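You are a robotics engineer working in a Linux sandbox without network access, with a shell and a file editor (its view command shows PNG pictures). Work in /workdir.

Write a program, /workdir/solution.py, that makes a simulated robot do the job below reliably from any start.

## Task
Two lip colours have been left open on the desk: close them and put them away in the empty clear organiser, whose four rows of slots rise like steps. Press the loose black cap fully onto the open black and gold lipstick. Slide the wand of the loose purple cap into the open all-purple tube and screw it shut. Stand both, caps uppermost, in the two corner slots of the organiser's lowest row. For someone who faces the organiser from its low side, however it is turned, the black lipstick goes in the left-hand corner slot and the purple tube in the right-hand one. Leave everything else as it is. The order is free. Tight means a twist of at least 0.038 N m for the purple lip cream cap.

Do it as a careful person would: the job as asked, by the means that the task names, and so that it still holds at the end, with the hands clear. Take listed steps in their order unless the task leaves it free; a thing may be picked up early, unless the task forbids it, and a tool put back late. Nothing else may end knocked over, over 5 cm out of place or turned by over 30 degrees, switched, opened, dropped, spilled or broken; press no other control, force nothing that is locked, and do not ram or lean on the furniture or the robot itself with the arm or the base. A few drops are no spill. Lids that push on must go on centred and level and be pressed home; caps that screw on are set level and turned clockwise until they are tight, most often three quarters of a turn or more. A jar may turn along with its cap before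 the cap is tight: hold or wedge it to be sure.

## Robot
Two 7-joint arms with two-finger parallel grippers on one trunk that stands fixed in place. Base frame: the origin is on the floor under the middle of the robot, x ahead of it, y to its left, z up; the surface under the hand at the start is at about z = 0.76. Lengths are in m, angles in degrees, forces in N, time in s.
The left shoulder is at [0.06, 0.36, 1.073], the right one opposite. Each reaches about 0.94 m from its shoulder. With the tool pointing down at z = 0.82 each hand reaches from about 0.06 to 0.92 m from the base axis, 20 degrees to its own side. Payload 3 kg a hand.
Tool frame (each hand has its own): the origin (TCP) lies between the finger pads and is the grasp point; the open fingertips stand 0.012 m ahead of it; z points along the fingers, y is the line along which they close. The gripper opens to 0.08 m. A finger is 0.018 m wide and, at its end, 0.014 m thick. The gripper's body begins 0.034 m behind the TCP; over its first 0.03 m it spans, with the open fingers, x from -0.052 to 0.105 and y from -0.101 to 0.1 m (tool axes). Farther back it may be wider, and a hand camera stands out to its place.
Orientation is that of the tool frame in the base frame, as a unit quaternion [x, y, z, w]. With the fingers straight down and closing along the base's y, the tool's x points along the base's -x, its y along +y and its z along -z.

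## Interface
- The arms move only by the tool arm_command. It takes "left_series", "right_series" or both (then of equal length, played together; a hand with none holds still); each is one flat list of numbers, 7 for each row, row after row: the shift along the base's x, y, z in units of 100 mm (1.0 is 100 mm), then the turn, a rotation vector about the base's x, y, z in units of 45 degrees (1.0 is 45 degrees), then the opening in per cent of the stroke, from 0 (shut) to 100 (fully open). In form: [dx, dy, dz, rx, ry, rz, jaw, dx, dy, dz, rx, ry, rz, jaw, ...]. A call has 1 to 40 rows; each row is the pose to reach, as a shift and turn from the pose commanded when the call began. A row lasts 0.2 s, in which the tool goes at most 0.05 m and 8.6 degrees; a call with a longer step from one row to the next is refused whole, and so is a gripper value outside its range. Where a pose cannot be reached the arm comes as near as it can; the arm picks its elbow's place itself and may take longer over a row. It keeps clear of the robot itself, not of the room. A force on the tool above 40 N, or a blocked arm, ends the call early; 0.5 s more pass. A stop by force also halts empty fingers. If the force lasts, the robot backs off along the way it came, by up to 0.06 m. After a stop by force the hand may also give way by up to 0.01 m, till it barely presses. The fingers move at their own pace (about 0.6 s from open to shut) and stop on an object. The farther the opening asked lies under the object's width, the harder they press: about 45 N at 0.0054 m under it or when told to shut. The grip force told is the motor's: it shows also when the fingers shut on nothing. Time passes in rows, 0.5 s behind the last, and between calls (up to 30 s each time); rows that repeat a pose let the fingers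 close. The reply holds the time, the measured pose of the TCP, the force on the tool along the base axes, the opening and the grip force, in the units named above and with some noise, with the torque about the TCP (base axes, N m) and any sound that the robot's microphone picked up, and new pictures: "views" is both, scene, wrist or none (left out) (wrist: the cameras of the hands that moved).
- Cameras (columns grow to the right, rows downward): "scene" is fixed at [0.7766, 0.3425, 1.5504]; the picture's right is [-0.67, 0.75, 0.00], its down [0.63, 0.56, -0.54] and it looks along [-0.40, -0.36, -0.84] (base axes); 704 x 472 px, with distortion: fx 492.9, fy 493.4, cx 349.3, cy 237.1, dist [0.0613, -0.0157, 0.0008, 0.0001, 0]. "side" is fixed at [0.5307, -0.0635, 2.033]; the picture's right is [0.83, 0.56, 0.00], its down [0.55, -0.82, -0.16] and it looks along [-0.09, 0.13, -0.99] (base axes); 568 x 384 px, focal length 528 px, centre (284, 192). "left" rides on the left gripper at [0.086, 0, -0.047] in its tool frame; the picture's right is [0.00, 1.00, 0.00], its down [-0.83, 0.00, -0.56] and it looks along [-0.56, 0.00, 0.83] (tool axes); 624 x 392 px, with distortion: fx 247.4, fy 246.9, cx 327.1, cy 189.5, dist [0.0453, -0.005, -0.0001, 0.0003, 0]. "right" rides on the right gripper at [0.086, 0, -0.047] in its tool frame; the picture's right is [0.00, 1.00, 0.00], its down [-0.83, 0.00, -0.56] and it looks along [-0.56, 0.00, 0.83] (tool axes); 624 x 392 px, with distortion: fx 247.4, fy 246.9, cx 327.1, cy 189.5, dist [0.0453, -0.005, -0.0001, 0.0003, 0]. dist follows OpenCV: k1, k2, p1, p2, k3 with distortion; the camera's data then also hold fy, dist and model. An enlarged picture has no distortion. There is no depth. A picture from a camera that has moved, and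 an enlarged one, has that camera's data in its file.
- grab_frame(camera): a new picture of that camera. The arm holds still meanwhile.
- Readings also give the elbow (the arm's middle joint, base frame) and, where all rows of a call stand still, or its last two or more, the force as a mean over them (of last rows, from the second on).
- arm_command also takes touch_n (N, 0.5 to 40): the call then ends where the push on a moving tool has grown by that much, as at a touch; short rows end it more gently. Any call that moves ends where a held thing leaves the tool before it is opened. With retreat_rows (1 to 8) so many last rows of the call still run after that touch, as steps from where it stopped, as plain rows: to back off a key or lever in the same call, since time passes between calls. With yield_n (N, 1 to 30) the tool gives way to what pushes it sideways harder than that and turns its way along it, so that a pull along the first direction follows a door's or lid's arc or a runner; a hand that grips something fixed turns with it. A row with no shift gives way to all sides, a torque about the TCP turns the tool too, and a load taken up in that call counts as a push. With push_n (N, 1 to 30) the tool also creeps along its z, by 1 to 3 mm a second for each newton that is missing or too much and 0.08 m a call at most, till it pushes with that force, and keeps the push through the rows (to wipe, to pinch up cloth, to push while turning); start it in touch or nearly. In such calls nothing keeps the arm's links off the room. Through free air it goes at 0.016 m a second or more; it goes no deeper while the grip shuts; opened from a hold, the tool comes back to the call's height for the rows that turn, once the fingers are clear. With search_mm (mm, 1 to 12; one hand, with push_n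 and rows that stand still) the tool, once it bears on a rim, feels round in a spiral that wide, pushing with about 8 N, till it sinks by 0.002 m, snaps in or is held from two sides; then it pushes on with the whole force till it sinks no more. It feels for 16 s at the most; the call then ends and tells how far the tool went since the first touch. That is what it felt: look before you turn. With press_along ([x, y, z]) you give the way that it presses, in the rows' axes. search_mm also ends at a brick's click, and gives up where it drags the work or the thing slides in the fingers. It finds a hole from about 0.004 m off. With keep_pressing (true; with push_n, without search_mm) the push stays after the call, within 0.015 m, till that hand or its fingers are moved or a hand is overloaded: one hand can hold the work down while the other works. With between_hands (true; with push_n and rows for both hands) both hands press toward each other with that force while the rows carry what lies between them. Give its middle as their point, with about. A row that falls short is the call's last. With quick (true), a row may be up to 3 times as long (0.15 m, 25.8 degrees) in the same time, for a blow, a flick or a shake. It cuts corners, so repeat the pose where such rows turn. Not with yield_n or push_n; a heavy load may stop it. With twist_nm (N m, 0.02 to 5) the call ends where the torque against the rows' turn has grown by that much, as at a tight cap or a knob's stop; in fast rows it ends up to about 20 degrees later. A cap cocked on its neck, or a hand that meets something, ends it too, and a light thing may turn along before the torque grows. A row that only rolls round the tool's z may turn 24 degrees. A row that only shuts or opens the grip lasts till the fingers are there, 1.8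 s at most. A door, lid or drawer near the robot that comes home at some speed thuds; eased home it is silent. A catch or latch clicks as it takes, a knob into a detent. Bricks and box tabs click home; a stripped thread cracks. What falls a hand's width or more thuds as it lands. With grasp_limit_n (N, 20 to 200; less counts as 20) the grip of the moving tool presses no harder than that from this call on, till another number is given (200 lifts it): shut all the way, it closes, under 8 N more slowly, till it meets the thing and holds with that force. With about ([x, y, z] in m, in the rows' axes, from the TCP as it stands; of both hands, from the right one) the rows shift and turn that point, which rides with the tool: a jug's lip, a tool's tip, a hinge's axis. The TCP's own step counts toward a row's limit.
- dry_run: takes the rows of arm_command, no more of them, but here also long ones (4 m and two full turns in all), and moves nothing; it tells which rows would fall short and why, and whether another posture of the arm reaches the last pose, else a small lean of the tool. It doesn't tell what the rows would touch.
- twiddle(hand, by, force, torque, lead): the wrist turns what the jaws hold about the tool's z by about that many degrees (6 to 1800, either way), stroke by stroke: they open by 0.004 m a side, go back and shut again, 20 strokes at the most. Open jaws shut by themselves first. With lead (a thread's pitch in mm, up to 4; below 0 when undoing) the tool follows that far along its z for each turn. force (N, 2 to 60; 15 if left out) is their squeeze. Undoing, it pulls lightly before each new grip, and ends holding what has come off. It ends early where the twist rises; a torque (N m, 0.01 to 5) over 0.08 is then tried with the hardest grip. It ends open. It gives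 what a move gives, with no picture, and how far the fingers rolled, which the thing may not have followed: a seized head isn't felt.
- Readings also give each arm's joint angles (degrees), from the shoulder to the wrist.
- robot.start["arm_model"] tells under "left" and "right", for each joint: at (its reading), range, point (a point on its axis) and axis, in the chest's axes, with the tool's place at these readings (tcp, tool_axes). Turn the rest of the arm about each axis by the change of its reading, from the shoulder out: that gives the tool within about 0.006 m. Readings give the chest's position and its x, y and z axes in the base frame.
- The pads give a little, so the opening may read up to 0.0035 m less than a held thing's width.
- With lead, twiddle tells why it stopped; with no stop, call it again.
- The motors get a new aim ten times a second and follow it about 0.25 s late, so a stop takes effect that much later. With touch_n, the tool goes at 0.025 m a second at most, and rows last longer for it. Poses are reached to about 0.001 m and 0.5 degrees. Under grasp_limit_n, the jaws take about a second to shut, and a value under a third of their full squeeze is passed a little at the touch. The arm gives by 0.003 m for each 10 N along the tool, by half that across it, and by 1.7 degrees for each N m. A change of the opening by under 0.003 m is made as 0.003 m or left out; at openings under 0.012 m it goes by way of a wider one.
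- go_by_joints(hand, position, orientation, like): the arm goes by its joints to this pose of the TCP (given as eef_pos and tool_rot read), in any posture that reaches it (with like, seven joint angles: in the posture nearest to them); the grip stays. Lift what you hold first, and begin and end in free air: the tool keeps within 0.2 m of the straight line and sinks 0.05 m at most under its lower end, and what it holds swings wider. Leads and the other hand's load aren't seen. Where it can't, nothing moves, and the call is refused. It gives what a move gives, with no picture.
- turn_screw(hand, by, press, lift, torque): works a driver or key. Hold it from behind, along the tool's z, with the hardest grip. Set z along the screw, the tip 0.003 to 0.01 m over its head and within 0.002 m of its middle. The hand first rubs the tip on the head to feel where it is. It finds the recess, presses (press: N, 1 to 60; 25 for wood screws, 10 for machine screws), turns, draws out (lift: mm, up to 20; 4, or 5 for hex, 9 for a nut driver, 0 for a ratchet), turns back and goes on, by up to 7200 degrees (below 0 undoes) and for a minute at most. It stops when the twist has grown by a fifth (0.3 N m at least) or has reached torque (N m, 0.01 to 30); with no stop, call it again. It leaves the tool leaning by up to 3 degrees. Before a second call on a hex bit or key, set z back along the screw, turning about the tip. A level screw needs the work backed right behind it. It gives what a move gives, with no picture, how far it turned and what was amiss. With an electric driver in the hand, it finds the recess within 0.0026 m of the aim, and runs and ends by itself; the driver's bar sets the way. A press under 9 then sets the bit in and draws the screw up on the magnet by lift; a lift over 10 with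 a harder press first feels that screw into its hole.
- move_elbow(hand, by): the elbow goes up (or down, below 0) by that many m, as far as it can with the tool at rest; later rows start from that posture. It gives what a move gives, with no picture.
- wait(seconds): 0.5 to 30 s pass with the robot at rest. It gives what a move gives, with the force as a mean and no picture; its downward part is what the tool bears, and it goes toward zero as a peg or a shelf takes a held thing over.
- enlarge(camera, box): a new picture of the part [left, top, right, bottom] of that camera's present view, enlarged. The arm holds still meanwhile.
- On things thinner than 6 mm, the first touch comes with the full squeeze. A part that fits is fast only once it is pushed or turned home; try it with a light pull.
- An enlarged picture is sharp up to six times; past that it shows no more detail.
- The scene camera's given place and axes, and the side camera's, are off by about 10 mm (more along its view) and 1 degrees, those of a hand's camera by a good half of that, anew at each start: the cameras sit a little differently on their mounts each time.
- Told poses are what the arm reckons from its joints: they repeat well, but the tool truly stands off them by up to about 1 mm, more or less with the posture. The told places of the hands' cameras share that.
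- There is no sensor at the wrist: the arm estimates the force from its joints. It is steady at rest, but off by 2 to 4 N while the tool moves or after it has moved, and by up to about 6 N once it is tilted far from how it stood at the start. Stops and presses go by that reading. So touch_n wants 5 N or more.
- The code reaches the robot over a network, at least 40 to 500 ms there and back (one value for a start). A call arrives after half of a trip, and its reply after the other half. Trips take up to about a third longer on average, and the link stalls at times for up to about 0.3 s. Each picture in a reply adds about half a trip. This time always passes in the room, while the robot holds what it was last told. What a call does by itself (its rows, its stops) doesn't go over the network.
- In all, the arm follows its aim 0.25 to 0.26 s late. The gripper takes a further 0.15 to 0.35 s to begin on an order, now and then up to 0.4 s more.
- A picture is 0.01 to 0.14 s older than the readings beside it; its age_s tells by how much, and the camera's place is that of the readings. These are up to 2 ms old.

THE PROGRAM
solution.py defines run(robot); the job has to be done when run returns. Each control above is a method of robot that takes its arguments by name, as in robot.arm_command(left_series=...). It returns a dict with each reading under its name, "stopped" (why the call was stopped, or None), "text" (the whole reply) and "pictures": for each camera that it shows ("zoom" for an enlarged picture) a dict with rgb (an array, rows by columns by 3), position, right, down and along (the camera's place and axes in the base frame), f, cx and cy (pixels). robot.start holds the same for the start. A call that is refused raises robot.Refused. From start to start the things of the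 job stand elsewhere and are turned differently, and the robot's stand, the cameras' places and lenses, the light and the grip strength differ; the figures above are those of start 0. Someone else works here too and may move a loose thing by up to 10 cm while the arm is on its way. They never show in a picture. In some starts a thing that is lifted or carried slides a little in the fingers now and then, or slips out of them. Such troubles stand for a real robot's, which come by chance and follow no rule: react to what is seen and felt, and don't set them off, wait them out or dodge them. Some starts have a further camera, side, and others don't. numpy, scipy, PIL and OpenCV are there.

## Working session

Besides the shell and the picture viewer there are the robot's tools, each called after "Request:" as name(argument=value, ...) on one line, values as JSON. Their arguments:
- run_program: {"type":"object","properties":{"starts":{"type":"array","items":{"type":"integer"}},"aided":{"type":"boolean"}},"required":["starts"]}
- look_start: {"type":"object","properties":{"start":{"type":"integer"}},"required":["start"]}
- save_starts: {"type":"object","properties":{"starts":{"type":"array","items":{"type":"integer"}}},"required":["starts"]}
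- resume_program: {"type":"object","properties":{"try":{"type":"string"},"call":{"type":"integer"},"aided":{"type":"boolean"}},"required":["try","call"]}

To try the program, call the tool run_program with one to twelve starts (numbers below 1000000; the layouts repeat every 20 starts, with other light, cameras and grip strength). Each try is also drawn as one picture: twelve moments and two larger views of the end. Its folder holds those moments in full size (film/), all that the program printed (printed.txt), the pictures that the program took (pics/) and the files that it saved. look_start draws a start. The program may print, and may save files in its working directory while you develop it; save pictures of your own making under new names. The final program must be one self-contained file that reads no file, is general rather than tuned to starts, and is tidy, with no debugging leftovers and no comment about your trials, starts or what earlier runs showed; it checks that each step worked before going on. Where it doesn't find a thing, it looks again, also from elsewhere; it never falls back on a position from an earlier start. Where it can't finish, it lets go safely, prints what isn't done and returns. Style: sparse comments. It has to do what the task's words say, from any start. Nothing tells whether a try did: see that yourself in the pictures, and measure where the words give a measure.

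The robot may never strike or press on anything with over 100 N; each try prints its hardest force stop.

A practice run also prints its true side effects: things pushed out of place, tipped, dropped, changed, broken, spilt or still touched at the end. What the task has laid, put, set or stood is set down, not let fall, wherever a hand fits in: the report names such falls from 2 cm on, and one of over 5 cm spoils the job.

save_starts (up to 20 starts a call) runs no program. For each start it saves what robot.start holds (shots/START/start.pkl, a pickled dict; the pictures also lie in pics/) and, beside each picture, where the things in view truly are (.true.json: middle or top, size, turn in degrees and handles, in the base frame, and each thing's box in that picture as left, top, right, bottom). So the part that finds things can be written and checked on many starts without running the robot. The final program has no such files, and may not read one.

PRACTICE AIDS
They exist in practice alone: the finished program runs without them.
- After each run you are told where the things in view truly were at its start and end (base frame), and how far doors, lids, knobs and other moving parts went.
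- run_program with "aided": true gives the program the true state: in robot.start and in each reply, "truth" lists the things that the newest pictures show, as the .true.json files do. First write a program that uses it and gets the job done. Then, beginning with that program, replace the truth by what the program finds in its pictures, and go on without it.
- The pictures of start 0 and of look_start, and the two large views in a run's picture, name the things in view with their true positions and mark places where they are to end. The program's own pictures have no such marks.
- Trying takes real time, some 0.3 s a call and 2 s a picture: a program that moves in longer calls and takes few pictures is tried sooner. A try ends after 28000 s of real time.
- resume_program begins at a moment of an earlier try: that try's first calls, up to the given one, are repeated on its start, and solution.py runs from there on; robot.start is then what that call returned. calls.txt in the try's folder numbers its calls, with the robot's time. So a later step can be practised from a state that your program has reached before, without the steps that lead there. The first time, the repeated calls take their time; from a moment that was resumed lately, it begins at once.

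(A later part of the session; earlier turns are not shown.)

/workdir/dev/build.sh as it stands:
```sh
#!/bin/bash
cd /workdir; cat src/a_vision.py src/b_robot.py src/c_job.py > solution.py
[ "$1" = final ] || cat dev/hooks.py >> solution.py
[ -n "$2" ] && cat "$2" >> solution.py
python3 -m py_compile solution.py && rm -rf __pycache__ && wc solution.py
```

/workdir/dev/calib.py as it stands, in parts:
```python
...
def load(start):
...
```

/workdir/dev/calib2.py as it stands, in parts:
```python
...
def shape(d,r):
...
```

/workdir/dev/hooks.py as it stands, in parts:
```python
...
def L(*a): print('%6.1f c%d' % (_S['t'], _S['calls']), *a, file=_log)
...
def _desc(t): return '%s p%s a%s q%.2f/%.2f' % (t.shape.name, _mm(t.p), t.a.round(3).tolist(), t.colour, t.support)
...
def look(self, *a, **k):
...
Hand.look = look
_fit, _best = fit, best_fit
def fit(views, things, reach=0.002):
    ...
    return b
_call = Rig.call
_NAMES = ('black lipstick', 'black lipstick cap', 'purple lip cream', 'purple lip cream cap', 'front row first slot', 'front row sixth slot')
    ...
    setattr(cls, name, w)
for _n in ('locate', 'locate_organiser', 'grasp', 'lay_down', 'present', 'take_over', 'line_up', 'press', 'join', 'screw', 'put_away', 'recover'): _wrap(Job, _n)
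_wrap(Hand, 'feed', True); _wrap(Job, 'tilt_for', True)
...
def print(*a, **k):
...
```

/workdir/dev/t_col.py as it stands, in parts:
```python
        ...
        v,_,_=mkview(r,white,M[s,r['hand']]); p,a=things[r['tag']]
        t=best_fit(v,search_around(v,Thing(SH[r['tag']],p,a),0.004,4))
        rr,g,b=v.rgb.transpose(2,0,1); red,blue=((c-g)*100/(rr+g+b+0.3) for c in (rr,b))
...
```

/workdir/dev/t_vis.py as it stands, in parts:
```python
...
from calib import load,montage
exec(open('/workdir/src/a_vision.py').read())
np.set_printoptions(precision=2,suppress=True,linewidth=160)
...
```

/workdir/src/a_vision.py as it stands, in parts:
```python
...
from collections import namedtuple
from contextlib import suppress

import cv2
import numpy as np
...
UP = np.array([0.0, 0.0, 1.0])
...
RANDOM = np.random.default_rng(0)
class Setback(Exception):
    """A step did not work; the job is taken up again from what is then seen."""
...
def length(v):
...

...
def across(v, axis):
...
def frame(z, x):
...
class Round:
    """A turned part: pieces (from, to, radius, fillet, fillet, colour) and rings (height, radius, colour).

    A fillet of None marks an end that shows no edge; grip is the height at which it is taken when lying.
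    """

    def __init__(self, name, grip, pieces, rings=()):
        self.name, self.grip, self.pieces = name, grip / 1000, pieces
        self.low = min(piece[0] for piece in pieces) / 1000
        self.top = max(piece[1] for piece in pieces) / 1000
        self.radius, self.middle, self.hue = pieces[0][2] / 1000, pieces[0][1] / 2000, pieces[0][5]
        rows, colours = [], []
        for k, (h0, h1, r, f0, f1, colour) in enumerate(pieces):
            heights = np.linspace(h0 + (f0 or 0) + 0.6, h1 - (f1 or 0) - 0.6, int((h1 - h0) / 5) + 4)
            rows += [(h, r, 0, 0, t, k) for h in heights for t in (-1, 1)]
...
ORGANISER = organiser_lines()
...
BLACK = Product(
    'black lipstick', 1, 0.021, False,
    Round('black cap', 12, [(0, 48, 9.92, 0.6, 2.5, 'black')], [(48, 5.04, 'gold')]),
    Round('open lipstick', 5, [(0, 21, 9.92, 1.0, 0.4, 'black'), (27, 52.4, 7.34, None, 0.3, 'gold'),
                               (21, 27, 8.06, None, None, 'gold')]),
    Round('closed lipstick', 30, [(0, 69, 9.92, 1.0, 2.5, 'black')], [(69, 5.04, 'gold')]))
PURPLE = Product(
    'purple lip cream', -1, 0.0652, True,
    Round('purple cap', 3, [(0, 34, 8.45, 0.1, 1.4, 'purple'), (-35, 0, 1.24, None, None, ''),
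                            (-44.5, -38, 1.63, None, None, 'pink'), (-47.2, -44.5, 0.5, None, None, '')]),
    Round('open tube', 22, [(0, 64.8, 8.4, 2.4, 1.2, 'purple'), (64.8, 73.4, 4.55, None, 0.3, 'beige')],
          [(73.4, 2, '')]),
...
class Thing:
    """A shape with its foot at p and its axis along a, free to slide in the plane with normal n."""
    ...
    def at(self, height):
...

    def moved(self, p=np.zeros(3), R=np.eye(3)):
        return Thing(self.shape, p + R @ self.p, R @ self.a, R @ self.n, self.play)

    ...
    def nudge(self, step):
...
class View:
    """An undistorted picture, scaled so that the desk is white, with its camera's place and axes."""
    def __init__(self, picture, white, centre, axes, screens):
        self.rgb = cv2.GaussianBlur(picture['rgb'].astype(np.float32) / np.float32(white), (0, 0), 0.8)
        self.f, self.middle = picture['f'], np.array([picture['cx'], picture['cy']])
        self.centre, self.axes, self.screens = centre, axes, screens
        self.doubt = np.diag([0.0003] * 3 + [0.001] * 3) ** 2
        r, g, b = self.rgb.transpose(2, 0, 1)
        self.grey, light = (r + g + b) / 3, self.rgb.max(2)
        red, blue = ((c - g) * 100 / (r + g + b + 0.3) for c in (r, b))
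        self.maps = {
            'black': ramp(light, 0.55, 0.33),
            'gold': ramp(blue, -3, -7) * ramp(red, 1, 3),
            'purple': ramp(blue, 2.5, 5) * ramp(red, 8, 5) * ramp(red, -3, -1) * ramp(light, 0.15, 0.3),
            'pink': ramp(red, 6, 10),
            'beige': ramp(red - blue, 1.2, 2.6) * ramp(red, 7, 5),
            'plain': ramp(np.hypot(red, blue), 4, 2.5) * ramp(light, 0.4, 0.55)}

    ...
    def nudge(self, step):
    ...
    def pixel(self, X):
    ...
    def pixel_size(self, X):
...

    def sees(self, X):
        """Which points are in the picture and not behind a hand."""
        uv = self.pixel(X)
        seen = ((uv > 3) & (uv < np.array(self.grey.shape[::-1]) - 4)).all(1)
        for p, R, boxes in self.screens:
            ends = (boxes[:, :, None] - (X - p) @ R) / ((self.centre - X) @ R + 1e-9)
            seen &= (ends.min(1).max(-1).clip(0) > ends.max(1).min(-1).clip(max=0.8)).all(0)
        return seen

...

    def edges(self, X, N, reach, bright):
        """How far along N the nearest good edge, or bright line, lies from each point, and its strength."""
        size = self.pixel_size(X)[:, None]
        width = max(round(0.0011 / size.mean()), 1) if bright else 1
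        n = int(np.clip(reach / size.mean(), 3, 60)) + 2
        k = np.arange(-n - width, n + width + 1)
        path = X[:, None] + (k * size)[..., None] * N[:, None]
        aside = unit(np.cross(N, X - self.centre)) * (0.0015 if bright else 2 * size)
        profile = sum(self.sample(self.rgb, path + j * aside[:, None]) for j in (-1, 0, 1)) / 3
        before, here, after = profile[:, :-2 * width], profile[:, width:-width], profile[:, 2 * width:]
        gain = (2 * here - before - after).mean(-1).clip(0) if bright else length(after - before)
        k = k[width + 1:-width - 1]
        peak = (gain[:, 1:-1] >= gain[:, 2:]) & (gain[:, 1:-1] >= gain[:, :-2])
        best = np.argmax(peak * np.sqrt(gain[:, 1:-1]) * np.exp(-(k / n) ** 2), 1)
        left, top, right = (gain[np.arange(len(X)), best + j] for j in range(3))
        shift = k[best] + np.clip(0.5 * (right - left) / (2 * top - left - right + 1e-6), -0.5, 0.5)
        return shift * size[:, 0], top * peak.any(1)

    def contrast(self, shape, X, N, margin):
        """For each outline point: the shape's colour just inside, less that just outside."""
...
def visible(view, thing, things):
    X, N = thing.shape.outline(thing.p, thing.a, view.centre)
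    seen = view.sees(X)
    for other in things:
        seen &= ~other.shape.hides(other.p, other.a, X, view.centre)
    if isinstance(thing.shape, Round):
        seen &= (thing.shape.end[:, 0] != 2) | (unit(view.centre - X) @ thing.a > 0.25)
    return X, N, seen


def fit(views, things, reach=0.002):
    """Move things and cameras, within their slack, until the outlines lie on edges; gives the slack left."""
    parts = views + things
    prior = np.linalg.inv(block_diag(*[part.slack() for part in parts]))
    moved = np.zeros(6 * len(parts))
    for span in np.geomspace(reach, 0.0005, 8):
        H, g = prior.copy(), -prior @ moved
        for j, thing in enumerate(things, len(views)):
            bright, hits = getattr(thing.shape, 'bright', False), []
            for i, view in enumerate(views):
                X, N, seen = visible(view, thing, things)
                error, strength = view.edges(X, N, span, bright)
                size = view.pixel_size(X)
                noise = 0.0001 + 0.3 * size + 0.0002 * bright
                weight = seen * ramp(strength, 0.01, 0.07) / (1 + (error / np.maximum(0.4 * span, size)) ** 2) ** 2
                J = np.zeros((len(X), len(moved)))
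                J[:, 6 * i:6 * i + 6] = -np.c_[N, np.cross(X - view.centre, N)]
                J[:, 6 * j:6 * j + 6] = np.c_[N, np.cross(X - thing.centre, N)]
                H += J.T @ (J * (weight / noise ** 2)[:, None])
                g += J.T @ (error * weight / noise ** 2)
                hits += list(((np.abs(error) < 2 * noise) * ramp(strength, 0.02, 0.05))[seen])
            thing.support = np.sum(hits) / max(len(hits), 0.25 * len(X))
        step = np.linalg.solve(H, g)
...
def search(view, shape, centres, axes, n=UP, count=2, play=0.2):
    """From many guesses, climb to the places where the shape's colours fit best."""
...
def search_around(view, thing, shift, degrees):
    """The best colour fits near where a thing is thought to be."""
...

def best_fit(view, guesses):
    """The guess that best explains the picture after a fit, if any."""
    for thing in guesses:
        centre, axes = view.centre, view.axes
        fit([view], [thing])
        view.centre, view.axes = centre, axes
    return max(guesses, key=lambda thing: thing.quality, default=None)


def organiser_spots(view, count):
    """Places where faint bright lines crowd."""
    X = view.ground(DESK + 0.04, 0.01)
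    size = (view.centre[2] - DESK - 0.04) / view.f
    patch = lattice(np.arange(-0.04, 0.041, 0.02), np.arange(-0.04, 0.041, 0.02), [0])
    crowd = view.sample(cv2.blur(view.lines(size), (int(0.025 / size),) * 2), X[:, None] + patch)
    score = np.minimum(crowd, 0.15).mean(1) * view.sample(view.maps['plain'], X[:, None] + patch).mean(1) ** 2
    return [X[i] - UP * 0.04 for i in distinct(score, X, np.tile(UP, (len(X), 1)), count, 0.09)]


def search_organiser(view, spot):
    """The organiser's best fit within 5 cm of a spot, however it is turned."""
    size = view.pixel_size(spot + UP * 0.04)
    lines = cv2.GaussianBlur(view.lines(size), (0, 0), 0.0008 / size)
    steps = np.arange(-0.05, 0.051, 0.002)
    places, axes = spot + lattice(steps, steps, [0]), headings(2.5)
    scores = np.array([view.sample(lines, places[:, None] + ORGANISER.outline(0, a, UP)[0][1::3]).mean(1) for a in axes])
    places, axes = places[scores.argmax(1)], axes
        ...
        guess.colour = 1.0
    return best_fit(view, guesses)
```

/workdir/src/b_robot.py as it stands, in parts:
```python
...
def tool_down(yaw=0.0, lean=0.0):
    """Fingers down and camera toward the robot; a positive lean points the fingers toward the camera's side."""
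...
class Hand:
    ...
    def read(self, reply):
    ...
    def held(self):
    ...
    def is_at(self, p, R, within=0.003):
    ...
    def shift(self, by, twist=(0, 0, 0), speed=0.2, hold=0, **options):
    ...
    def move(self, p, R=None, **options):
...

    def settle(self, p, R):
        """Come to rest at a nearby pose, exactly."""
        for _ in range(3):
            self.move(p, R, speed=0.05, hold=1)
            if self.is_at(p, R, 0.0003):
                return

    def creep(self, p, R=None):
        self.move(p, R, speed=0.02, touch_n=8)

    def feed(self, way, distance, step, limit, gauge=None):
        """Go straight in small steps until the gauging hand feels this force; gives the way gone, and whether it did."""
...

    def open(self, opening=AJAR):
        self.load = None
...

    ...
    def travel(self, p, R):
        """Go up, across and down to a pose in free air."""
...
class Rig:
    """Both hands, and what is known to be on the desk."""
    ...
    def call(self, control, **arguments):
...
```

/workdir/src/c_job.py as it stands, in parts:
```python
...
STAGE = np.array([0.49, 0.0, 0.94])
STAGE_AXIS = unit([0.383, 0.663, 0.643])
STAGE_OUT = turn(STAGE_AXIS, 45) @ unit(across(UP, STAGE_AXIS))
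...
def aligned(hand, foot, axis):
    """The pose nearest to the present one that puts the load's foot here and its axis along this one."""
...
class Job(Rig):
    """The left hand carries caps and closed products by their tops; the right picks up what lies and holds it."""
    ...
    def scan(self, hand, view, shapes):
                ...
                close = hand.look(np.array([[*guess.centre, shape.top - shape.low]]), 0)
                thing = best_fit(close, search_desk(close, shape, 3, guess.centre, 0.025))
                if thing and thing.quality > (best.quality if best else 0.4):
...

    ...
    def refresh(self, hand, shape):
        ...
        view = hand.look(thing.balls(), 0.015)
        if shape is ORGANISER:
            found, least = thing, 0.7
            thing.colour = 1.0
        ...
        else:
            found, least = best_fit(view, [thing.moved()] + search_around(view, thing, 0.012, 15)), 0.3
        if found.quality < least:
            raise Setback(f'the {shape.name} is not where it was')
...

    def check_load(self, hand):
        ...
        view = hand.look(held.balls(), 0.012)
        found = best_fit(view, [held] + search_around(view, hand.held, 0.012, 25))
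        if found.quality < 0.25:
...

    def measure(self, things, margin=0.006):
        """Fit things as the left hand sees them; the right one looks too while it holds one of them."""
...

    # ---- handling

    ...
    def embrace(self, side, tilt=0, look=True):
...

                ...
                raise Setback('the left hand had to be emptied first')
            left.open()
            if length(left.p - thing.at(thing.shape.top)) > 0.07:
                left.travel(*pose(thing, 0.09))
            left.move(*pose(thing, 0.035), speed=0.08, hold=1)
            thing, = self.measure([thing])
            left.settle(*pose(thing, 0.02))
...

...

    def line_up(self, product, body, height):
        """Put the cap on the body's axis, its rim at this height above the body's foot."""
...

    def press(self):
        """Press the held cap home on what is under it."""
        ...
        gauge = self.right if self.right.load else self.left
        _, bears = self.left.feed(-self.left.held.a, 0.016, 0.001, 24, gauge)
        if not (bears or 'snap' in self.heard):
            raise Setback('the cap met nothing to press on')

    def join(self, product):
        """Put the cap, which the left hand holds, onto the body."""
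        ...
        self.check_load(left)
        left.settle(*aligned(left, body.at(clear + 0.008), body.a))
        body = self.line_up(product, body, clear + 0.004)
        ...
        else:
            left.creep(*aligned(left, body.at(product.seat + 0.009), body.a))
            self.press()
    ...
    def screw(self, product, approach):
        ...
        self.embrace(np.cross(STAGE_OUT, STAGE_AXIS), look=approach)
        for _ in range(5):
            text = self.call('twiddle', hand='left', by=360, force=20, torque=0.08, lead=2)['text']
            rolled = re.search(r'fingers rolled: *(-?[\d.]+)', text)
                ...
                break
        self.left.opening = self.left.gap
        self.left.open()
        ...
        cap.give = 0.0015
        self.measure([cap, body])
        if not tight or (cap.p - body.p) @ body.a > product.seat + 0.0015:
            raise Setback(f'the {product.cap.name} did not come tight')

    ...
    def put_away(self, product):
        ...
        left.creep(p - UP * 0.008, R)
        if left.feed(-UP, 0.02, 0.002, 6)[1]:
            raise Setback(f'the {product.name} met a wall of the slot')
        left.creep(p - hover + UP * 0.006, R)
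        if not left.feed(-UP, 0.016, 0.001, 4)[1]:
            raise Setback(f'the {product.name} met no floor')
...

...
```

View /workdir/pics/a.png

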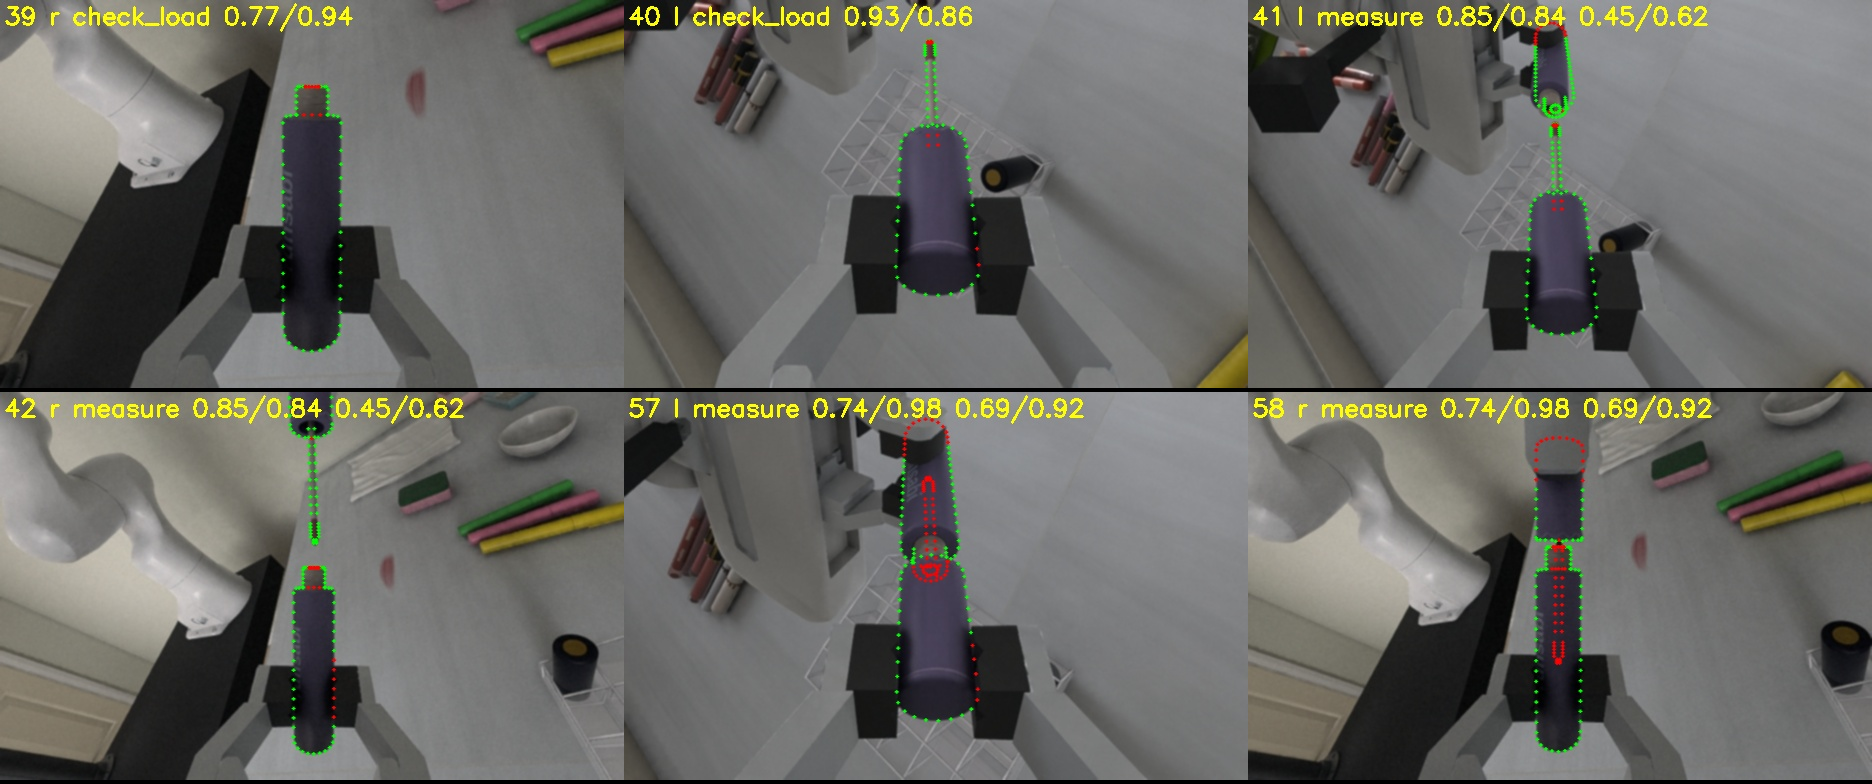

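```bash
cd /workdir && cat > dev/exp1.py <<'EOF'

def run(robot):
    job = Job(robot); h = job.left; out = open('exp.txt', 'w')
    Rs = frame(-STAGE_AXIS, np.cross(STAGE_OUT, STAGE_AXIS))
    for p, R, lead in ((np.array([0.55, 0.16, 0.88]), tool_down(-10), 0.041), (STAGE + STAGE_AXIS * 0.135, Rs, 0.078)):
        h.travel(p, R); way = R[:, 2]; cmd = np.zeros(3)
        def err(): return ((h.p + h.R[:, 2] * lead) - (p + way * lead + cmd)) @ R * 1000
        def go(d, **k):
            nonlocal cmd
            cmd = cmd + d; h.shift(d, **k); return err()
        def show(tag, es): print(tag, '\n', np.array(es).T.round(1), file=out)
        show('wait', [go(np.zeros(3), hold=4) for _ in range(3)])
        show('x steps .25', [go(R[:, 0] * 0.00025 * s) for s in [1] * 8 + [-1] * 8])
        show('y steps .25', [go(R[:, 1] * 0.00025 * s) for s in [1] * 8 + [-1] * 8])
        es = []
        for d in ([0, 0], [0, 0], [.3, 0], [.3, 0], [-.3, 0], [-.3, .3], [0, .3], [0, -.3], [0, -.3]):
            go(-way * 0.005 + R[:, :2] @ d / 1000); es.append(go(way * 0.005, speed=0.015))
        show('strokes', es)
        show('feed 1', [go(way * 0.001) for _ in range(8)])
        go(-way * 0.013); go(way * 0.005, speed=0.015)
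        show('feed 2', [go(way * 0.002) for _ in range(5)])
        es = []
        for d in ([0, 0], [0, 0], [.3, 0], [.3, 0], [-.3, 0], [-.3, .3], [0, .3], [0, -.3], [0, -.3]):
            d = R[:, :2] @ d / 1000; cmd = cmd + d; k = np.arange(1, 15); amp = 0.002 * (1 - k / 13).clip(0)
            rows = d + (amp[:, None] * np.c_[np.cos(k * 1.6), np.sin(k * 1.6), np.cos(k * 1.1)]) @ R.T
            job.call('arm_command', left_series=np.c_[rows * 10, 0 * rows, 100 + 0 * k].ravel().tolist()); es.append(err())
        show('dither', es)
        show('feed after dither', [go(way * 0.001) for _ in range(6)])
EOF
dev/build.sh final dev/exp1.py
```

```text
 1219  6884 56338 solution.py
```

Request:
run_program(starts=[1], aided=true)

```text
start 1: the program ran to its end; ended at 186 s after 171 calls; force stops 0; side effects: none; picture: runs/014_start1/film.png
truly, at the start (base frame, m): black lipstick middle [0.548, 0.164, 0.773], turned -66.0 degrees; front row first slot top [0.603, 0.043, 0.763], turned -90.0 degrees; purple lip cream middle [0.437, -0.12, 0.768], turned -90.0 degrees; front row sixth slot top [0.603, -0.082, 0.763], turned -90.0 degrees; highlighter middle [0.644, 0.252, 0.767], turned 92.0 degrees; black lipstick sleeve middle [0.548, 0.164, 0.8], turned to -0.0 degrees (shut 0.0, open 360.0); highlighter middle [0.65, 0.226, 0.767], turned 87.0 degrees; black lipstick bullet middle [0.548, 0.164, 0.799], slid to -0.0 (shut 0.0, open 0.011); sponge middle [0.57, 0.37, 0.773]; green highlighter cap middle [0.69, 0.253, 0.767], turned 92.0 degrees; highlighter middle [0.656, 0.2, 0.767], turned 82.0 degrees; pink highlighter cap middle [0.696, 0.223, 0.767], turned 87.0 degrees; yellow highlighter cap middle [0.701, 0.193, 0.767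], turned 82.0 degrees; small white dish middle [0.73, 0.37, 0.775], turned -90.0 degrees; black lipstick cap middle [0.45, 0.18, 0.784], turned -90.0 degrees; white earphone case lid middle [0.8, 0.175, 0.781], turned to -0.0 degrees (shut 0.0, open 115.0)
truly, at the end (base frame, m): black lipstick middle [0.548, 0.164, 0.773], turned -66.0 degrees; front row first slot top [0.603, 0.043, 0.763], turned -90.0 degrees; purple lip cream middle [0.437, -0.12, 0.768], turned -90.0 degrees; front row sixth slot top [0.603, -0.082, 0.763], turned -90.0 degrees; black lipstick sleeve middle [0.548, 0.164, 0.8], turned to -0.0 degrees (shut 0.0, open 360.0); black lipstick bullet middle [0.548, 0.164, 0.799], slid to -0.0 (shut 0.0, open 0.011); black lipstick cap middle [0.45, 0.18, 0.784], turned -90.0 degrees; clear lipstick organiser middle [0.64, -0.02, 0.791], turned -90.0 degrees; highlighter middle [0.656, 0.2, 0.767], turned 82.0 degrees; highlighter middle [0.65, 0.226, 0.767], turned 87.0 degrees; highlighter middle [0.644, 0.252, 0.767], turned 92.0 degrees; yellow highlighter cap middle [0.701, 0.193, 0.767], turned 82.0 degrees; pink highlighter cap middle [0.696, 0.223, 0.767], turned 87.0 degrees; purple lip cream cap middle [0.407, -0.22, 0.768], turned -90.0 degrees; pink-cap lip gloss cap middle [0.684, -0.34, 0.767], turned 86.0 degrees; green highlighter cap middle [0.69, 0.253, 0.767], turned 92.0 degrees
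truly, parts that move: black lipstick sleeve turns from 0 (shut) to 360 (open) degrees: -0 at the start, -0 to -0 on the way, -0 at the end; black lipstick bullet slides from 0 (shut) to 11 (open) mm: -0 at the start, -0 to -0 on the way, -0 at the end; white earphone case lid turns from 0 (shut) to 115 (open) degrees: -0 at the start, -0 to -0 on the way, -0 at the end
```

```bash
cd /workdir && cat runs/014_start1/exp.txt
```

```text
wait 
 [[ 0.2  0.2  0.2]
 [-0.2 -0.2 -0.2]
 [-0.  -0.  -0. ]]
x steps .25 
 [[-0.1 -0.3 -0.6 -0.8 -1.1 -0.4 -0.6 -0.9 -0.6 -0.4 -0.2  0.1  0.4  0.6
  -0.1  0.3]
 [-0.2 -0.2 -0.2 -0.2 -0.2 -0.2 -0.1 -0.2 -0.1 -0.2 -0.2 -0.2 -0.1 -0.1
  -0.1 -0.1]
 [-0.  -0.  -0.  -0.  -0.   0.3  0.3  0.3  0.3  0.3  0.3  0.3  0.3  0.3
  -0.2 -0.2]]
y steps .25 
 [[ 0.3  0.3  0.3 -0.1  0.   0.1  0.   0.   0.   0.   0.1  0.   0.1  0.3
  -0.  -0. ]
 [-0.4 -0.6 -0.9  0.2 -0.  -0.4 -0.5 -0.9 -0.6 -0.3 -0.1  0.2  0.4 -0.2
   0.3  0.5]
 [-0.2 -0.2 -0.2 -0.2 -0.2 -0.2 -0.2 -0.2 -0.2 -0.2 -0.2 -0.2 -0.2 -0.
   0.3  0.3]]
strokes 
 [[-0.  -0.1  0.2 -0.4 -0.2 -0.  -0.1 -0.1  0.3]
 [ 0.3  0.3 -0.2 -0.1 -0.4 -0.5 -0.4  0.  -0.5]
 [-0.3 -0.3 -0.3 -0.   0.1 -0.1  0.1 -0.2 -0.2]]
feed 1 
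 [[ 0.4  0.5  0.3  0.5  0.5  0.3  0.3  0.7]
 [-0.5 -0.4 -0.4 -0.4 -0.4 -0.4 -0.1 -0.3]
 [-0.  -0.2 -0.1 -0.2 -0.2 -0.1 -0.1  0.1]]
feed 2 
 [[ 0.2  0.   0.1  0.2  0.3]
 [-0.2 -0.4 -0.3 -0.3 -0.3]
 [ 0.1 -0.   0.2 -0.  -0. ]]
dither 
 [[ 0.2  0.2  0.3  0.1 -0.1 -0.4  0.3 -0.2 -0.3]
 [ 0.2  0.1 -0.1 -0.   0.1 -0.4 -0.4  0.3 -0.5]
 [-0.1  0.3 -0.2 -0.2 -0.3  0.1 -0.1  0.3  0.5]]
feed after dither 
 [[-0.2 -0.2 -0.3 -0.4 -0.4 -0.2]
 [-0.5 -0.6 -0.5 -0.4 -0.5 -0.2]
 [-0.5 -0.5 -0.5 -0.4 -0.4 -0.5]]
wait 
 [[ 1.1  1.1  1.1]
 [-0.3 -0.3 -0.3]
 [-0.3 -0.3 -0.3]]
x steps .25 
 [[ 0.9  0.6  0.4  0.1  0.7  0.4  0.2  0.3  0.6  0.8  0.5  0.8  1.1  0.6
   0.8  1.1]
 [-0.3 -0.3 -0.3 -0.3 -0.5 -0.4 -0.4  0.4  0.4  0.4 -0.6 -0.4 -0.5 -0.2
  -0.1 -0.2]
 [-0.3 -0.3 -0.3 -0.3  0.2  0.1  0.1  0.1  0.   0.1  0.2  0.2  0.1 -0.4
  -0.3 -0.4]]
y steps .25 
 [[ 0.6  0.7  0.7  0.7  1.   0.9  1.   1.   1.   0.9  0.9  0.9  0.9  0.9
   0.8  0.4]
 [ 0.1 -0.2 -0.5 -0.7 -0.1 -0.5 -0.7 -1.  -0.7 -0.5 -0.3 -0.  -0.2  0.2
   0.5 -0.4]
 [ 0.2  0.2  0.2  0.2 -0.3 -0.2 -0.2 -0.2 -0.2 -0.2 -0.2 -0.2  0.1 -0.1
  -0.1  0.2]]
strokes 
 [[ 0.5  0.9  1.   0.8  1.   0.2  0.8  0.5  0.9]
 [ 0.1 -0.6 -0.9 -0.1 -0.7 -0.3 -0.7  0.1 -0.7]
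 [ 0.1  0.2  0.  -0.5 -0.7 -0.3 -0.2 -0.2 -0.8]]
feed 1 
 [[ 1.   0.7  0.7  1.3  0.9  0.8  1.   1. ]
 [ 0.  -0.9 -0.3 -0.7 -1.  -1.  -0.6 -0.9]
 [-0.1 -0.8 -0.6 -0.7  0.3 -0.9 -0.3 -0.1]]
feed 2 
 [[ 1.2  0.8  1.2  1.3  1. ]
 [-0.5 -0.9 -1.1 -0.7 -0.9]
 [-0.7 -1.1  0.  -0.7 -0.3]]
dither 
 [[ 1.4  1.1  0.9  1.2  1.4  0.9  1.2  1.5  1.5]
 [-0.8 -0.1 -0.3 -1.  -0.7 -0.3 -0.9 -0.6 -0.8]
 [-0.1 -0.2  0.3 -0.3 -0.5 -0.  -0.3  0.1 -0.6]]
feed after dither 
 [[ 1.7  1.3  1.5  1.4  1.8  1.2]
 [-0.3 -1.1 -0.9 -0.5 -1.6 -0.9]
 [-0.1 -0.8 -0.4 -0.3 -0.1 -0.4]]
```

```bash
cd /workdir && cat > dev/t_fit.py <<'EOF'
import sys,pickle,time,copy
exec(open('/workdir/src/a_vision.py').read()+open('/workdir/src/b_robot.py').read()+open('/workdir/src/c_job.py').read())
np.set_printoptions(precision=2,suppress=True,linewidth=160)
def getview(run,n):
    d=pickle.load(open(f'/workdir/runs/{run}/v/{n:03d}.pkl','rb'))
    g=cv2.GaussianBlur; cv2.GaussianBlur=lambda im,*a:im
    v=View(dict(rgb=d['rgb'].astype(np.float32),f=d['f'],cx=d['middle'][0],cy=d['middle'][1]),1.0,d['centre'],d['axes'],d['screens']); cv2.GaussianBlur=g
    v.truth=d['truth']; return v
def show(views,things,name='a'):
    ims=[]
    for v in views:
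        im=np.clip(v.rgb[...,::-1]*140,0,255).astype(np.uint8).copy()
        for t in things:
            X,N,ok=visible(v,t,things)
            for uv,o in zip(v.pixel(X),ok): cv2.circle(im,tuple(np.clip(uv*16,-1e6,1e6).astype(int).tolist()),14,(0,255,0) if o else (0,0,255),-1,cv2.LINE_AA,4)
        ims.append(im)
    cv2.imwrite(f'/workdir/pics/{name}.png',np.hstack(ims))
if __name__=='__main__':
    V=[getview('013_start1',n) for n in (41,42)]
    Rl,Rr=V[0].screens[0][1],V[0].screens[1][1]
    rng=np.random.default_rng(1); res=[]; t0=time.time()
    for k in range(40):
        cap=Thing(PURPLE.cap,np.array([529.4,73.1,1006.6])/1000,[0.341,0.689,0.64],Rl[:,1],0.4); tube=Thing(PURPLE.body,np.array([482.1,-16.2,926])/1000,[0.381,0.672,0.634],Rr[:,1],0.4); tube.give=0.0015
        for t in (cap,tube): t.nudge(np.r_[across(rng.normal(0,0.0012,3),t.n),t.n*rng.normal(0,0.02)])
        vs=[copy.copy(v) for v in V]; vs[1].doubt=vs[1].doubt*25
        fit(vs,[cap,tube],0.003)
        res.append(np.r_[across(cap.at(-0.047)-tube.at(0.0734),tube.a)@Rl[:,:2]*1000,np.degrees(np.cross(cap.a,tube.a)@Rl[:,:2]),cap.quality,tube.quality])
    res=np.array(res); best=res[(res[:,4]+res[:,5]).argmax()]; print('best',best,(time.time()-t0)/40)
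    bad=np.abs(res[:,:2]-best[:2]).max(1)>0.3; print('bad',bad.sum(),'sd good',res[~bad].std(0)); print(res[bad][:8])
EOF
python3 dev/t_fit.py
python3 - <<'EOF'
s=open('/workdir/src/a_vision.py').read()
s=s.replace('''    def edges(self, X, N, reach, bright):
        """How far along N the nearest good edge, or bright line, lies from each point, and its strength."""
        size = self.pixel_size(X)[:, None]
''','''    def edges(self, shape, X, N, reach):
        """How far along N the nearest good edge, or bright line, lies from each point, and its strength."""
        size, bright = self.pixel_size(X)[:, None], shape.bright
''')
s=s.replace("""        best = np.argmax(peak * np.sqrt(gain[:, 1:-1]) * np.exp(-(k / n) ** 2), 1)
""","""        merit = peak * np.sqrt(gain[:, 1:-1]) * np.exp(-(k / n) ** 2)
        if isinstance(shape, Round):
            merit *= 0.2 + self.contrast(shape, path.swapaxes(0, 1)[2:-2], N, 0.001).T.clip(0)
        best = merit.argmax(1)
""")
s=s.replace("""            bright, hits = getattr(thing.shape, 'bright', False), []
""","""            hits = []
""")
s=s.replace("view.edges(X, N, span, bright)","view.edges(thing.shape, X, N, span)").replace("0.0002 * bright","0.0002 * thing.shape.bright")
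s=s.replace('''taken when lying.
    """
''','''taken when lying.
    """
    bright = False
''')
open('/workdir/src/a_vision.py','w').write(s)
EOF
python3 dev/t_fit.py
sed -i 's/np.maximum(0.4 \* span, size)/np.maximum(span * (0.3 + 200 * span), size)/' src/a_vision.py; python3 dev/t_fit.py
```

```text
best [-0.37  2.68 -1.76  1.96  0.71  0.77] 0.036418622732162474
bad 16 sd good [0.   0.   0.   0.01 0.   0.  ]
[[-3.75  2.76 -1.67  5.71  0.15  0.77]
 [-0.74  2.63 -1.82  5.56  0.32  0.77]
 [-1.85  2.73 -1.71  3.63  0.4   0.77]
 [-3.63 -0.26  1.04  3.22  0.18  0.28]
 [-3.53  2.77 -1.69  3.26  0.15  0.76]
 [-3.56  2.79 -1.7   3.24  0.14  0.77]
 [-3.4   2.68 -1.63  2.95  0.17  0.76]
 [-0.46 -0.63  1.15  1.89  0.73  0.28]]
best [-0.35  2.68 -1.75  1.92  0.72  0.77] 0.04165167212486267
bad 14 sd good [0.04 0.   0.   0.05 0.01 0.  ]
[[-1.38  2.72 -1.71  3.1   0.52  0.77]
 [-0.72  2.67 -1.7   5.4   0.33  0.77]
 [-0.84  2.7  -1.73  2.5   0.64  0.77]
 [-1.51  2.64 -1.77  0.24  0.3   0.74]
 [-3.7   2.8  -1.67  4.22  0.14  0.77]
 [-3.56  2.8  -1.69  3.24  0.14  0.77]
 [-2.73  2.66 -1.66  1.81  0.19  0.77]
 [-0.42  0.88 -0.13  1.83  0.74  0.44]]
best [-0.46  2.68 -1.75  2.06  0.72  0.77] 0.040458899736404416
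bad 4 sd good [0.02 0.01 0.01 0.02 0.01 0.  ]
[[-3.76  2.79 -1.64  5.66  0.15  0.77]
 [-3.76  2.79 -1.65  5.66  0.15  0.77]
 [-0.15  2.58 -1.85 -1.08  0.54  0.75]
 [-0.46 -0.48  1.08  1.81  0.73  0.28]]
```

```bash
cd /workdir && python3 - <<'EOF'
s=open('/workdir/src/a_vision.py').read()
s=s.replace('''    def sees(self, X):
        """Which points are in the picture and not behind a hand."""''','''    def sees(self, X, beyond=0.0):
        """Which points are in the picture and neither behind a hand nor, by this share of the way, in front of one."""''')
s=s.replace("ends.min(1).max(-1).clip(0) >","ends.min(1).max(-1).clip(-beyond) >")
s=s.replace("    seen = view.sees(X)\n    for other","    seen = view.sees(X) & view.sees(X + 0.0015 * N, 0.08)\n    for other")
old=s[s.index("def best_fit"):s.index("def organiser_spots")]
s=s.replace(old,'''def best_fit(views, guesses, reach=0.002):
    """Of several guesses, each a list of things, the one that best explains the pictures after a fit."""
    for things in guesses:
        fit([copy(view) for view in views], things, reach)
    return max(guesses, key=lambda things: sum(thing.quality for thing in things))


def best_of(view, guesses):
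    return best_fit([view], [[thing] for thing in guesses])[0] if guesses else None


def jittered(things, count):
    """The things as they are, and ever more shifted and turned within their planes."""
    guesses = [[copy(thing) for thing in things] for _ in range(count)]
    for spread, guess in zip(np.linspace(0, 1, count), guesses):
        for thing in guess:
            thing.nudge(spread * np.r_[across(RANDOM.normal(0, 0.002, 3), thing.n), thing.n * RANDOM.normal(0, 0.035)])
    return guesses


''')
s=s.replace("    return best_fit(view, guesses)","    return best_of(view, guesses)")
s=s.replace("from contextlib import suppress\n","from contextlib import suppress\nfrom copy import copy\n")
s=s.replace("def moved(self, p=np.zeros(3), R=np.eye(3)):","def moved(self, p, R):")
open('/workdir/src/a_vision.py','w').write(s)
EOF
sed -i 's/best_fit(v,/best_of(v,/' dev/t_vis.py dev/t_col.py
cat > dev/t_fit2.py <<'EOF'
import sys; sys.path.insert(0,'/workdir/dev')
from t_fit import *
V=[getview('013_start1',n) for n in (41,42)]
(pl,Rl,_),(pr,Rr,_)=V[0].screens
cap=Thing(PURPLE.cap,np.array([529.4,73.1,1006.6])/1000,[0.341,0.689,0.64],Rl[:,1],0.4); tube=Thing(PURPLE.body,np.array([482.9,-17.3,925.8])/1000,[0.36,0.705,0.611],Rr[:,1],0.4); tube.give=0.0015
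V[1].doubt*=25
cap,tube=best_fit(V,jittered([cap,tube],10),0.003)
def loc(t,p,R): return ((t.p-p)@R*1000).round(2),np.degrees(t.a@R).round(2),round(t.colour,2),round(t.support,2)
print('joint',loc(cap,pl,Rl),loc(tube,pr,Rr))
for n,t,(p0,R0),i in ((40,cap,(pl,Rl),0),(46,cap,(pl,Rl),0),(39,tube,(pr,Rr),1),(45,tube,(pr,Rr),1)):
    v=getview('013_start1',n); p,R,_=v.screens[i]; h=t.moved(-R0.T@p0,R0.T); h.p[1]=0; h.a[1]=0; h=h.moved(p,R)
    f=best_of(v,[h]+search_around(v,copy(h),0.012,25)); print(n,loc(f,p,R))
for n in (11,15,19):
    v=getview('013_start1',n); p,R,_=v.screens[0]; h=Thing(BLACK.cap,[0,0,0.041],[0,0,-1],np.array([0,1.,0]),0.4).moved(p,R)
    f=best_of(v,[h]+search_around(v,copy(h),0.012,25)); print(n,loc(f,p,R))
EOF
python3 dev/t_fit2.py; grep -c snap runs/013_start1/dev.log; grep snap runs/013_start1/dev.log | cut -c1-150;  grep "keep" runs/013_start1/dev.log | tail -22 | head -8
```

```text
joint (array([ 0.22, -0.01, 31.65]), array([ -0.61,   0.15, -57.29]), np.float64(0.89), np.float32(0.85)) (array([-22.69,   0.85,  -5.67]), array([49.43, -0.11, 28.98]), np.float64(0.81), np.float32(0.99))
40 (array([ 0.09, -0.02, 31.83]), array([ -1.61,   0.2 , -57.27]), np.float64(0.99), np.float32(0.83))
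46 (array([ 0.11, -0.07, 31.84]), array([ -1.74,   0.23, -57.27]), np.float64(0.99), np.float32(0.85))
39 (array([-22.66,  -0.14,  -4.71]), array([49.2 ,  0.08, 29.37]), np.float64(0.82), np.float32(1.0))
45 (array([-22.5 ,  -0.15,  -4.91]), array([49.08,  0.08, 29.56]), np.float64(0.81), np.float32(1.0))
11 (array([-0.06,  0.13, 41.28]), array([  0.52,  -0.18, -57.29]), np.float64(0.82), np.float32(1.0))
15 (array([ 0.  ,  0.08, 41.27]), array([  0.42,  -0.1 , -57.29]), np.float64(0.79), np.float32(1.0))
19 (array([-0.02,  0.06, 41.27]), array([  0.45,  -0.06, -57.29]), np.float64(0.81), np.float32(1.0))
1
 138.2 c162    . 1 l [550.9 162.8 821.9] g 0.0195 Fl [1.0, -0.5, 10.7] Fr [-0.8, -1.2, -1.1] j7 26.6 feed<press<join heard: snap
 116.7 c135   keep left black cap p[ 0.2  0.  41.1] a[0.004, 0.0, -1.0] q0.00/0.00
 145.3 c171   keep left closed lipstick p[ 0.4 -0.  62.5] a[-0.002, -0.0, -1.0] q0.00/0.00
 148.9 c175   keep left closed lipstick p[ 0.5  0.  62. ] a[-0.001, 0.0, -1.0] q0.00/0.00
 187.7 c218   keep right purple cap p[-6.5  0.   5.6] a[0.87, 0.0, 0.493] q0.00/0.00
 195.0 c222   keep right purple cap p[-6.5 -0.   6.2] a[0.875, 0.0, 0.483] q0.00/0.00
 207.9 c233   keep left purple cap p[ 0.2  0.  31. ] a[-0.004, 0.0, -1.0] q0.00/0.00
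 229.3 c248   keep right open tube p[-22.9  -0.   -4.4] a[0.868, 0.0, 0.497] q0.00/0.00
 234.8 c252   keep right open tube p[-22.5  -0.   -5. ] a[0.849, 0.0, 0.528] q0.00/0.00
```

```bash
cd /workdir && python3 - <<'EOF'
s=open('src/a_vision.py').read()
s=s.replace("self.centre, self.axes, self.screens = centre, axes, screens","self.centre, self.axes, self.screens, self.blockers = centre, axes, screens, []")
s=s.replace("    for other in things:\n        seen &=","    for other in things + view.blockers:\n        seen &=")
open('src/a_vision.py','w').write(s)

s=open('src/b_robot.py').read()
s=s.replace(s[s.index("    def settle"):s.index("    def creep")],'''    def settle(self, p, R):
        """Come to rest at a nearby pose, as exactly as the joints' friction allows."""
        for _ in range(2):
            self.move(p, R, speed=0.05, hold=1)
            if self.is_at(p, R, 0.0009):
                return

''')
s=s.replace(s[s.index("    def feed"):s.index("    def open")],'''    def feed(self, way, distance, step, limit, gauge=None, line=None, lead=0.0):
        """Go straight in small steps; tells whether the gauging hand came to feel the limiting force.

        With a point on a line, the load's axis is steered onto that line at the height lead.
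        """
        gauge, start, trim, asked, rest, bears = gauge or self, self.p, np.zeros(3), 0.0, None, False
        while not bears and (self.p - start) @ way < distance and asked < distance + 0.02:
            before = trim
            if line is not None:
                trim = np.clip(trim + 0.4 * across(line - self.held.at(lead), way), -0.0015, 0.0015)
            self.shift(way * step + trim - before)
            asked += step
            rest = gauge.force if rest is None else rest
            bears = abs((gauge.force - rest) @ way) > limit
        strain = asked - (self.p - start) @ way
        if strain > 0.002:
            self.shift(way * (0.001 - strain), speed=0.02)
        return bears

''')
open('src/b_robot.py','w').write(s)

s=open('src/c_job.py').read()
s=s.replace("thing = best_fit(close, search_desk","thing = best_of(close, search_desk")
s=s.replace(s[s.index("        if shape is ORGANISER:\n            found"):s.index("        if found.quality < least")],'''        view.blockers = list(self.known.values()) + [hand.held] * bool(hand.load)
        if shape is ORGANISER:
            found, least = best_of(view, [thing]), 0.75
        else:
            found, least = best_of(view, [copy(thing)] + search_around(view, thing, 0.012, 15)), 0.3
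''')
s=s.replace("found = best_fit(view, [held] + search_around(view, hand.held, 0.012, 25))","found = best_of(view, [hand.held] + search_around(view, held, 0.012, 25))")
s=s.replace(s[s.index("    def measure"):s.index("    # ---- handling")],'''    def measure(self, things, near):
        """Fit things round a point as the left hand sees them; the right looks too while it holds the last of them."""
        balls = np.concatenate([thing.balls() for thing in things])
        balls = balls[length(balls[:, :3] - near) < 0.06]
        views, things = [self.left.look(balls, 0.006)], [copy(thing) for thing in things]
        if self.right.load:
            views.append(self.right.look(balls, 0.006))
            views[1].doubt *= 25
            things[-1].give = 0.0015
        things = best_fit(views, jittered(things, 10), 0.003)
        for thing in things:
            if thing.quality < 0.2:
                raise Setback(f'the {thing.shape.name} was not seen where it should be')
        return things

''')
s=s.replace("thing, = self.measure([thing])","thing, = self.measure([thing], thing.at(thing.shape.top - 0.02))")
s=s.replace(s[s.index("    def line_up"):s.index("    def press")],'''    def line_up(self, body, lead):
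        """Put the cap on the body's axis, its part at the height lead just above the body's top."""
        left = self.left
        for _ in range(4):
            cap, body = self.measure([left.held, body], body.at(body.shape.top))
            left.load = cap.moved(-left.R.T @ left.p, left.R.T)
            p, R = aligned(left, body.at(body.shape.top + 0.004 - lead), body.a)
            if length(across(p - left.p, body.a)) < 0.002:
                break
            left.settle(p, R)
        return body

    def enter(self, body, lead):
        """Feed the cap's part at the height lead past the body's top, trying a little aside where it is stopped."""
        left = self.left
        gauge, limit = (self.right, 3) if self.right.load else (left, 5)
        for aside in ((0, 0), (0, 0), (0.6, 0), (-0.6, 0), (0, 0.6), (0, -0.6), (1.2, 0), (-1.2, 0)):
            line = body.at(body.shape.top) + left.R[:, :2] @ aside / 1000
            left.settle(*aligned(left, line + body.a * (0.004 - lead), body.a))
            if not left.feed(-body.a, 0.008, 0.001, limit, gauge, line, lead):
                return
        raise Setback(f'the {left.load.shape.name} kept meeting the rim of the {body.shape.name}')

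''')
s=s.replace("""        _, bears = self.left.feed(-self.left.held.a, 0.016, 0.001, 24, gauge)
        if not (bears or 'snap' in self.heard):""","""        if not self.left.feed(-self.left.held.a, 0.016, 0.0012, 24, gauge) and 'snap' not in self.heard:""")
s=s.replace(s[s.index("        left.settle(*aligned(left, body.at(clear + 0.008)"):s.index("            left.open()\n        else:")],'''        left.settle(*aligned(left, body.at(clear + 0.007), body.a))
        body = self.line_up(body, product.cap.low)
        self.joined.add(product.name)
        self.enter(body, product.cap.low)
        if product.screws:
            left.creep(*aligned(left, body.at(shape.top + 0.004), body.a))
            body = self.line_up(body, 0.0)
            self.enter(body, 0.0)
            left.feed(-body.a, 0.005, 0.0007, 3, right)
''')
s=s.replace("body.at(product.seat + 0.009)","body.at(product.seat + 0.01)")
s=s.replace(s[s.index("        for _ in range(5):\n            text"):s.index("        self.left.opening = self.left.gap")],'''        stops = 0
        for _ in range(7):
            text = self.call('twiddle', hand='left', by=360, force=20, torque=0.08, lead=2)['text']
            rolled = re.search(r'fingers rolled: *(-?[\\d.]+)', text)
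            stops = stops + 1 if 'twist' in text and rolled and abs(float(rolled[1])) < 15 else 0
            if stops == 2:
                break
''')
s=s.replace("""        self.measure([cap, body])
        if not tight or""","""        cap, body = self.measure([cap, body], cap.p)
        if stops < 2 or""")
s=s.replace("if left.feed(-UP, 0.02, 0.002, 6)[1]:","if left.feed(-UP, 0.02, 0.002, 6, line=slot):").replace("if not left.feed(-UP, 0.016, 0.001, 4)[1]:","if not left.feed(-UP, 0.016, 0.001, 4):")
open('src/c_job.py','w').write(s)

s=open('dev/hooks.py').read()
s=s.replace(s[s.index("_fit, _best ="):s.index("_call = Rig.call")],'''_best = best_fit
def best_fit(views, guesses, reach=0.002):
    b = _best(views, guesses, reach)
    for v in views: v.drawn = [copy(t) for t in b]
    L('  best', *[_desc(t) for t in b], 'others', ' '.join('%.2f' % sum(t.quality for t in g) for g in guesses))
    return b
''').replace("'line_up',","'line_up', 'enter',")
open('dev/hooks.py','w').write(s)
EOF
dev/build.sh
```

```text
 1296  7348 60445 solution.py
```

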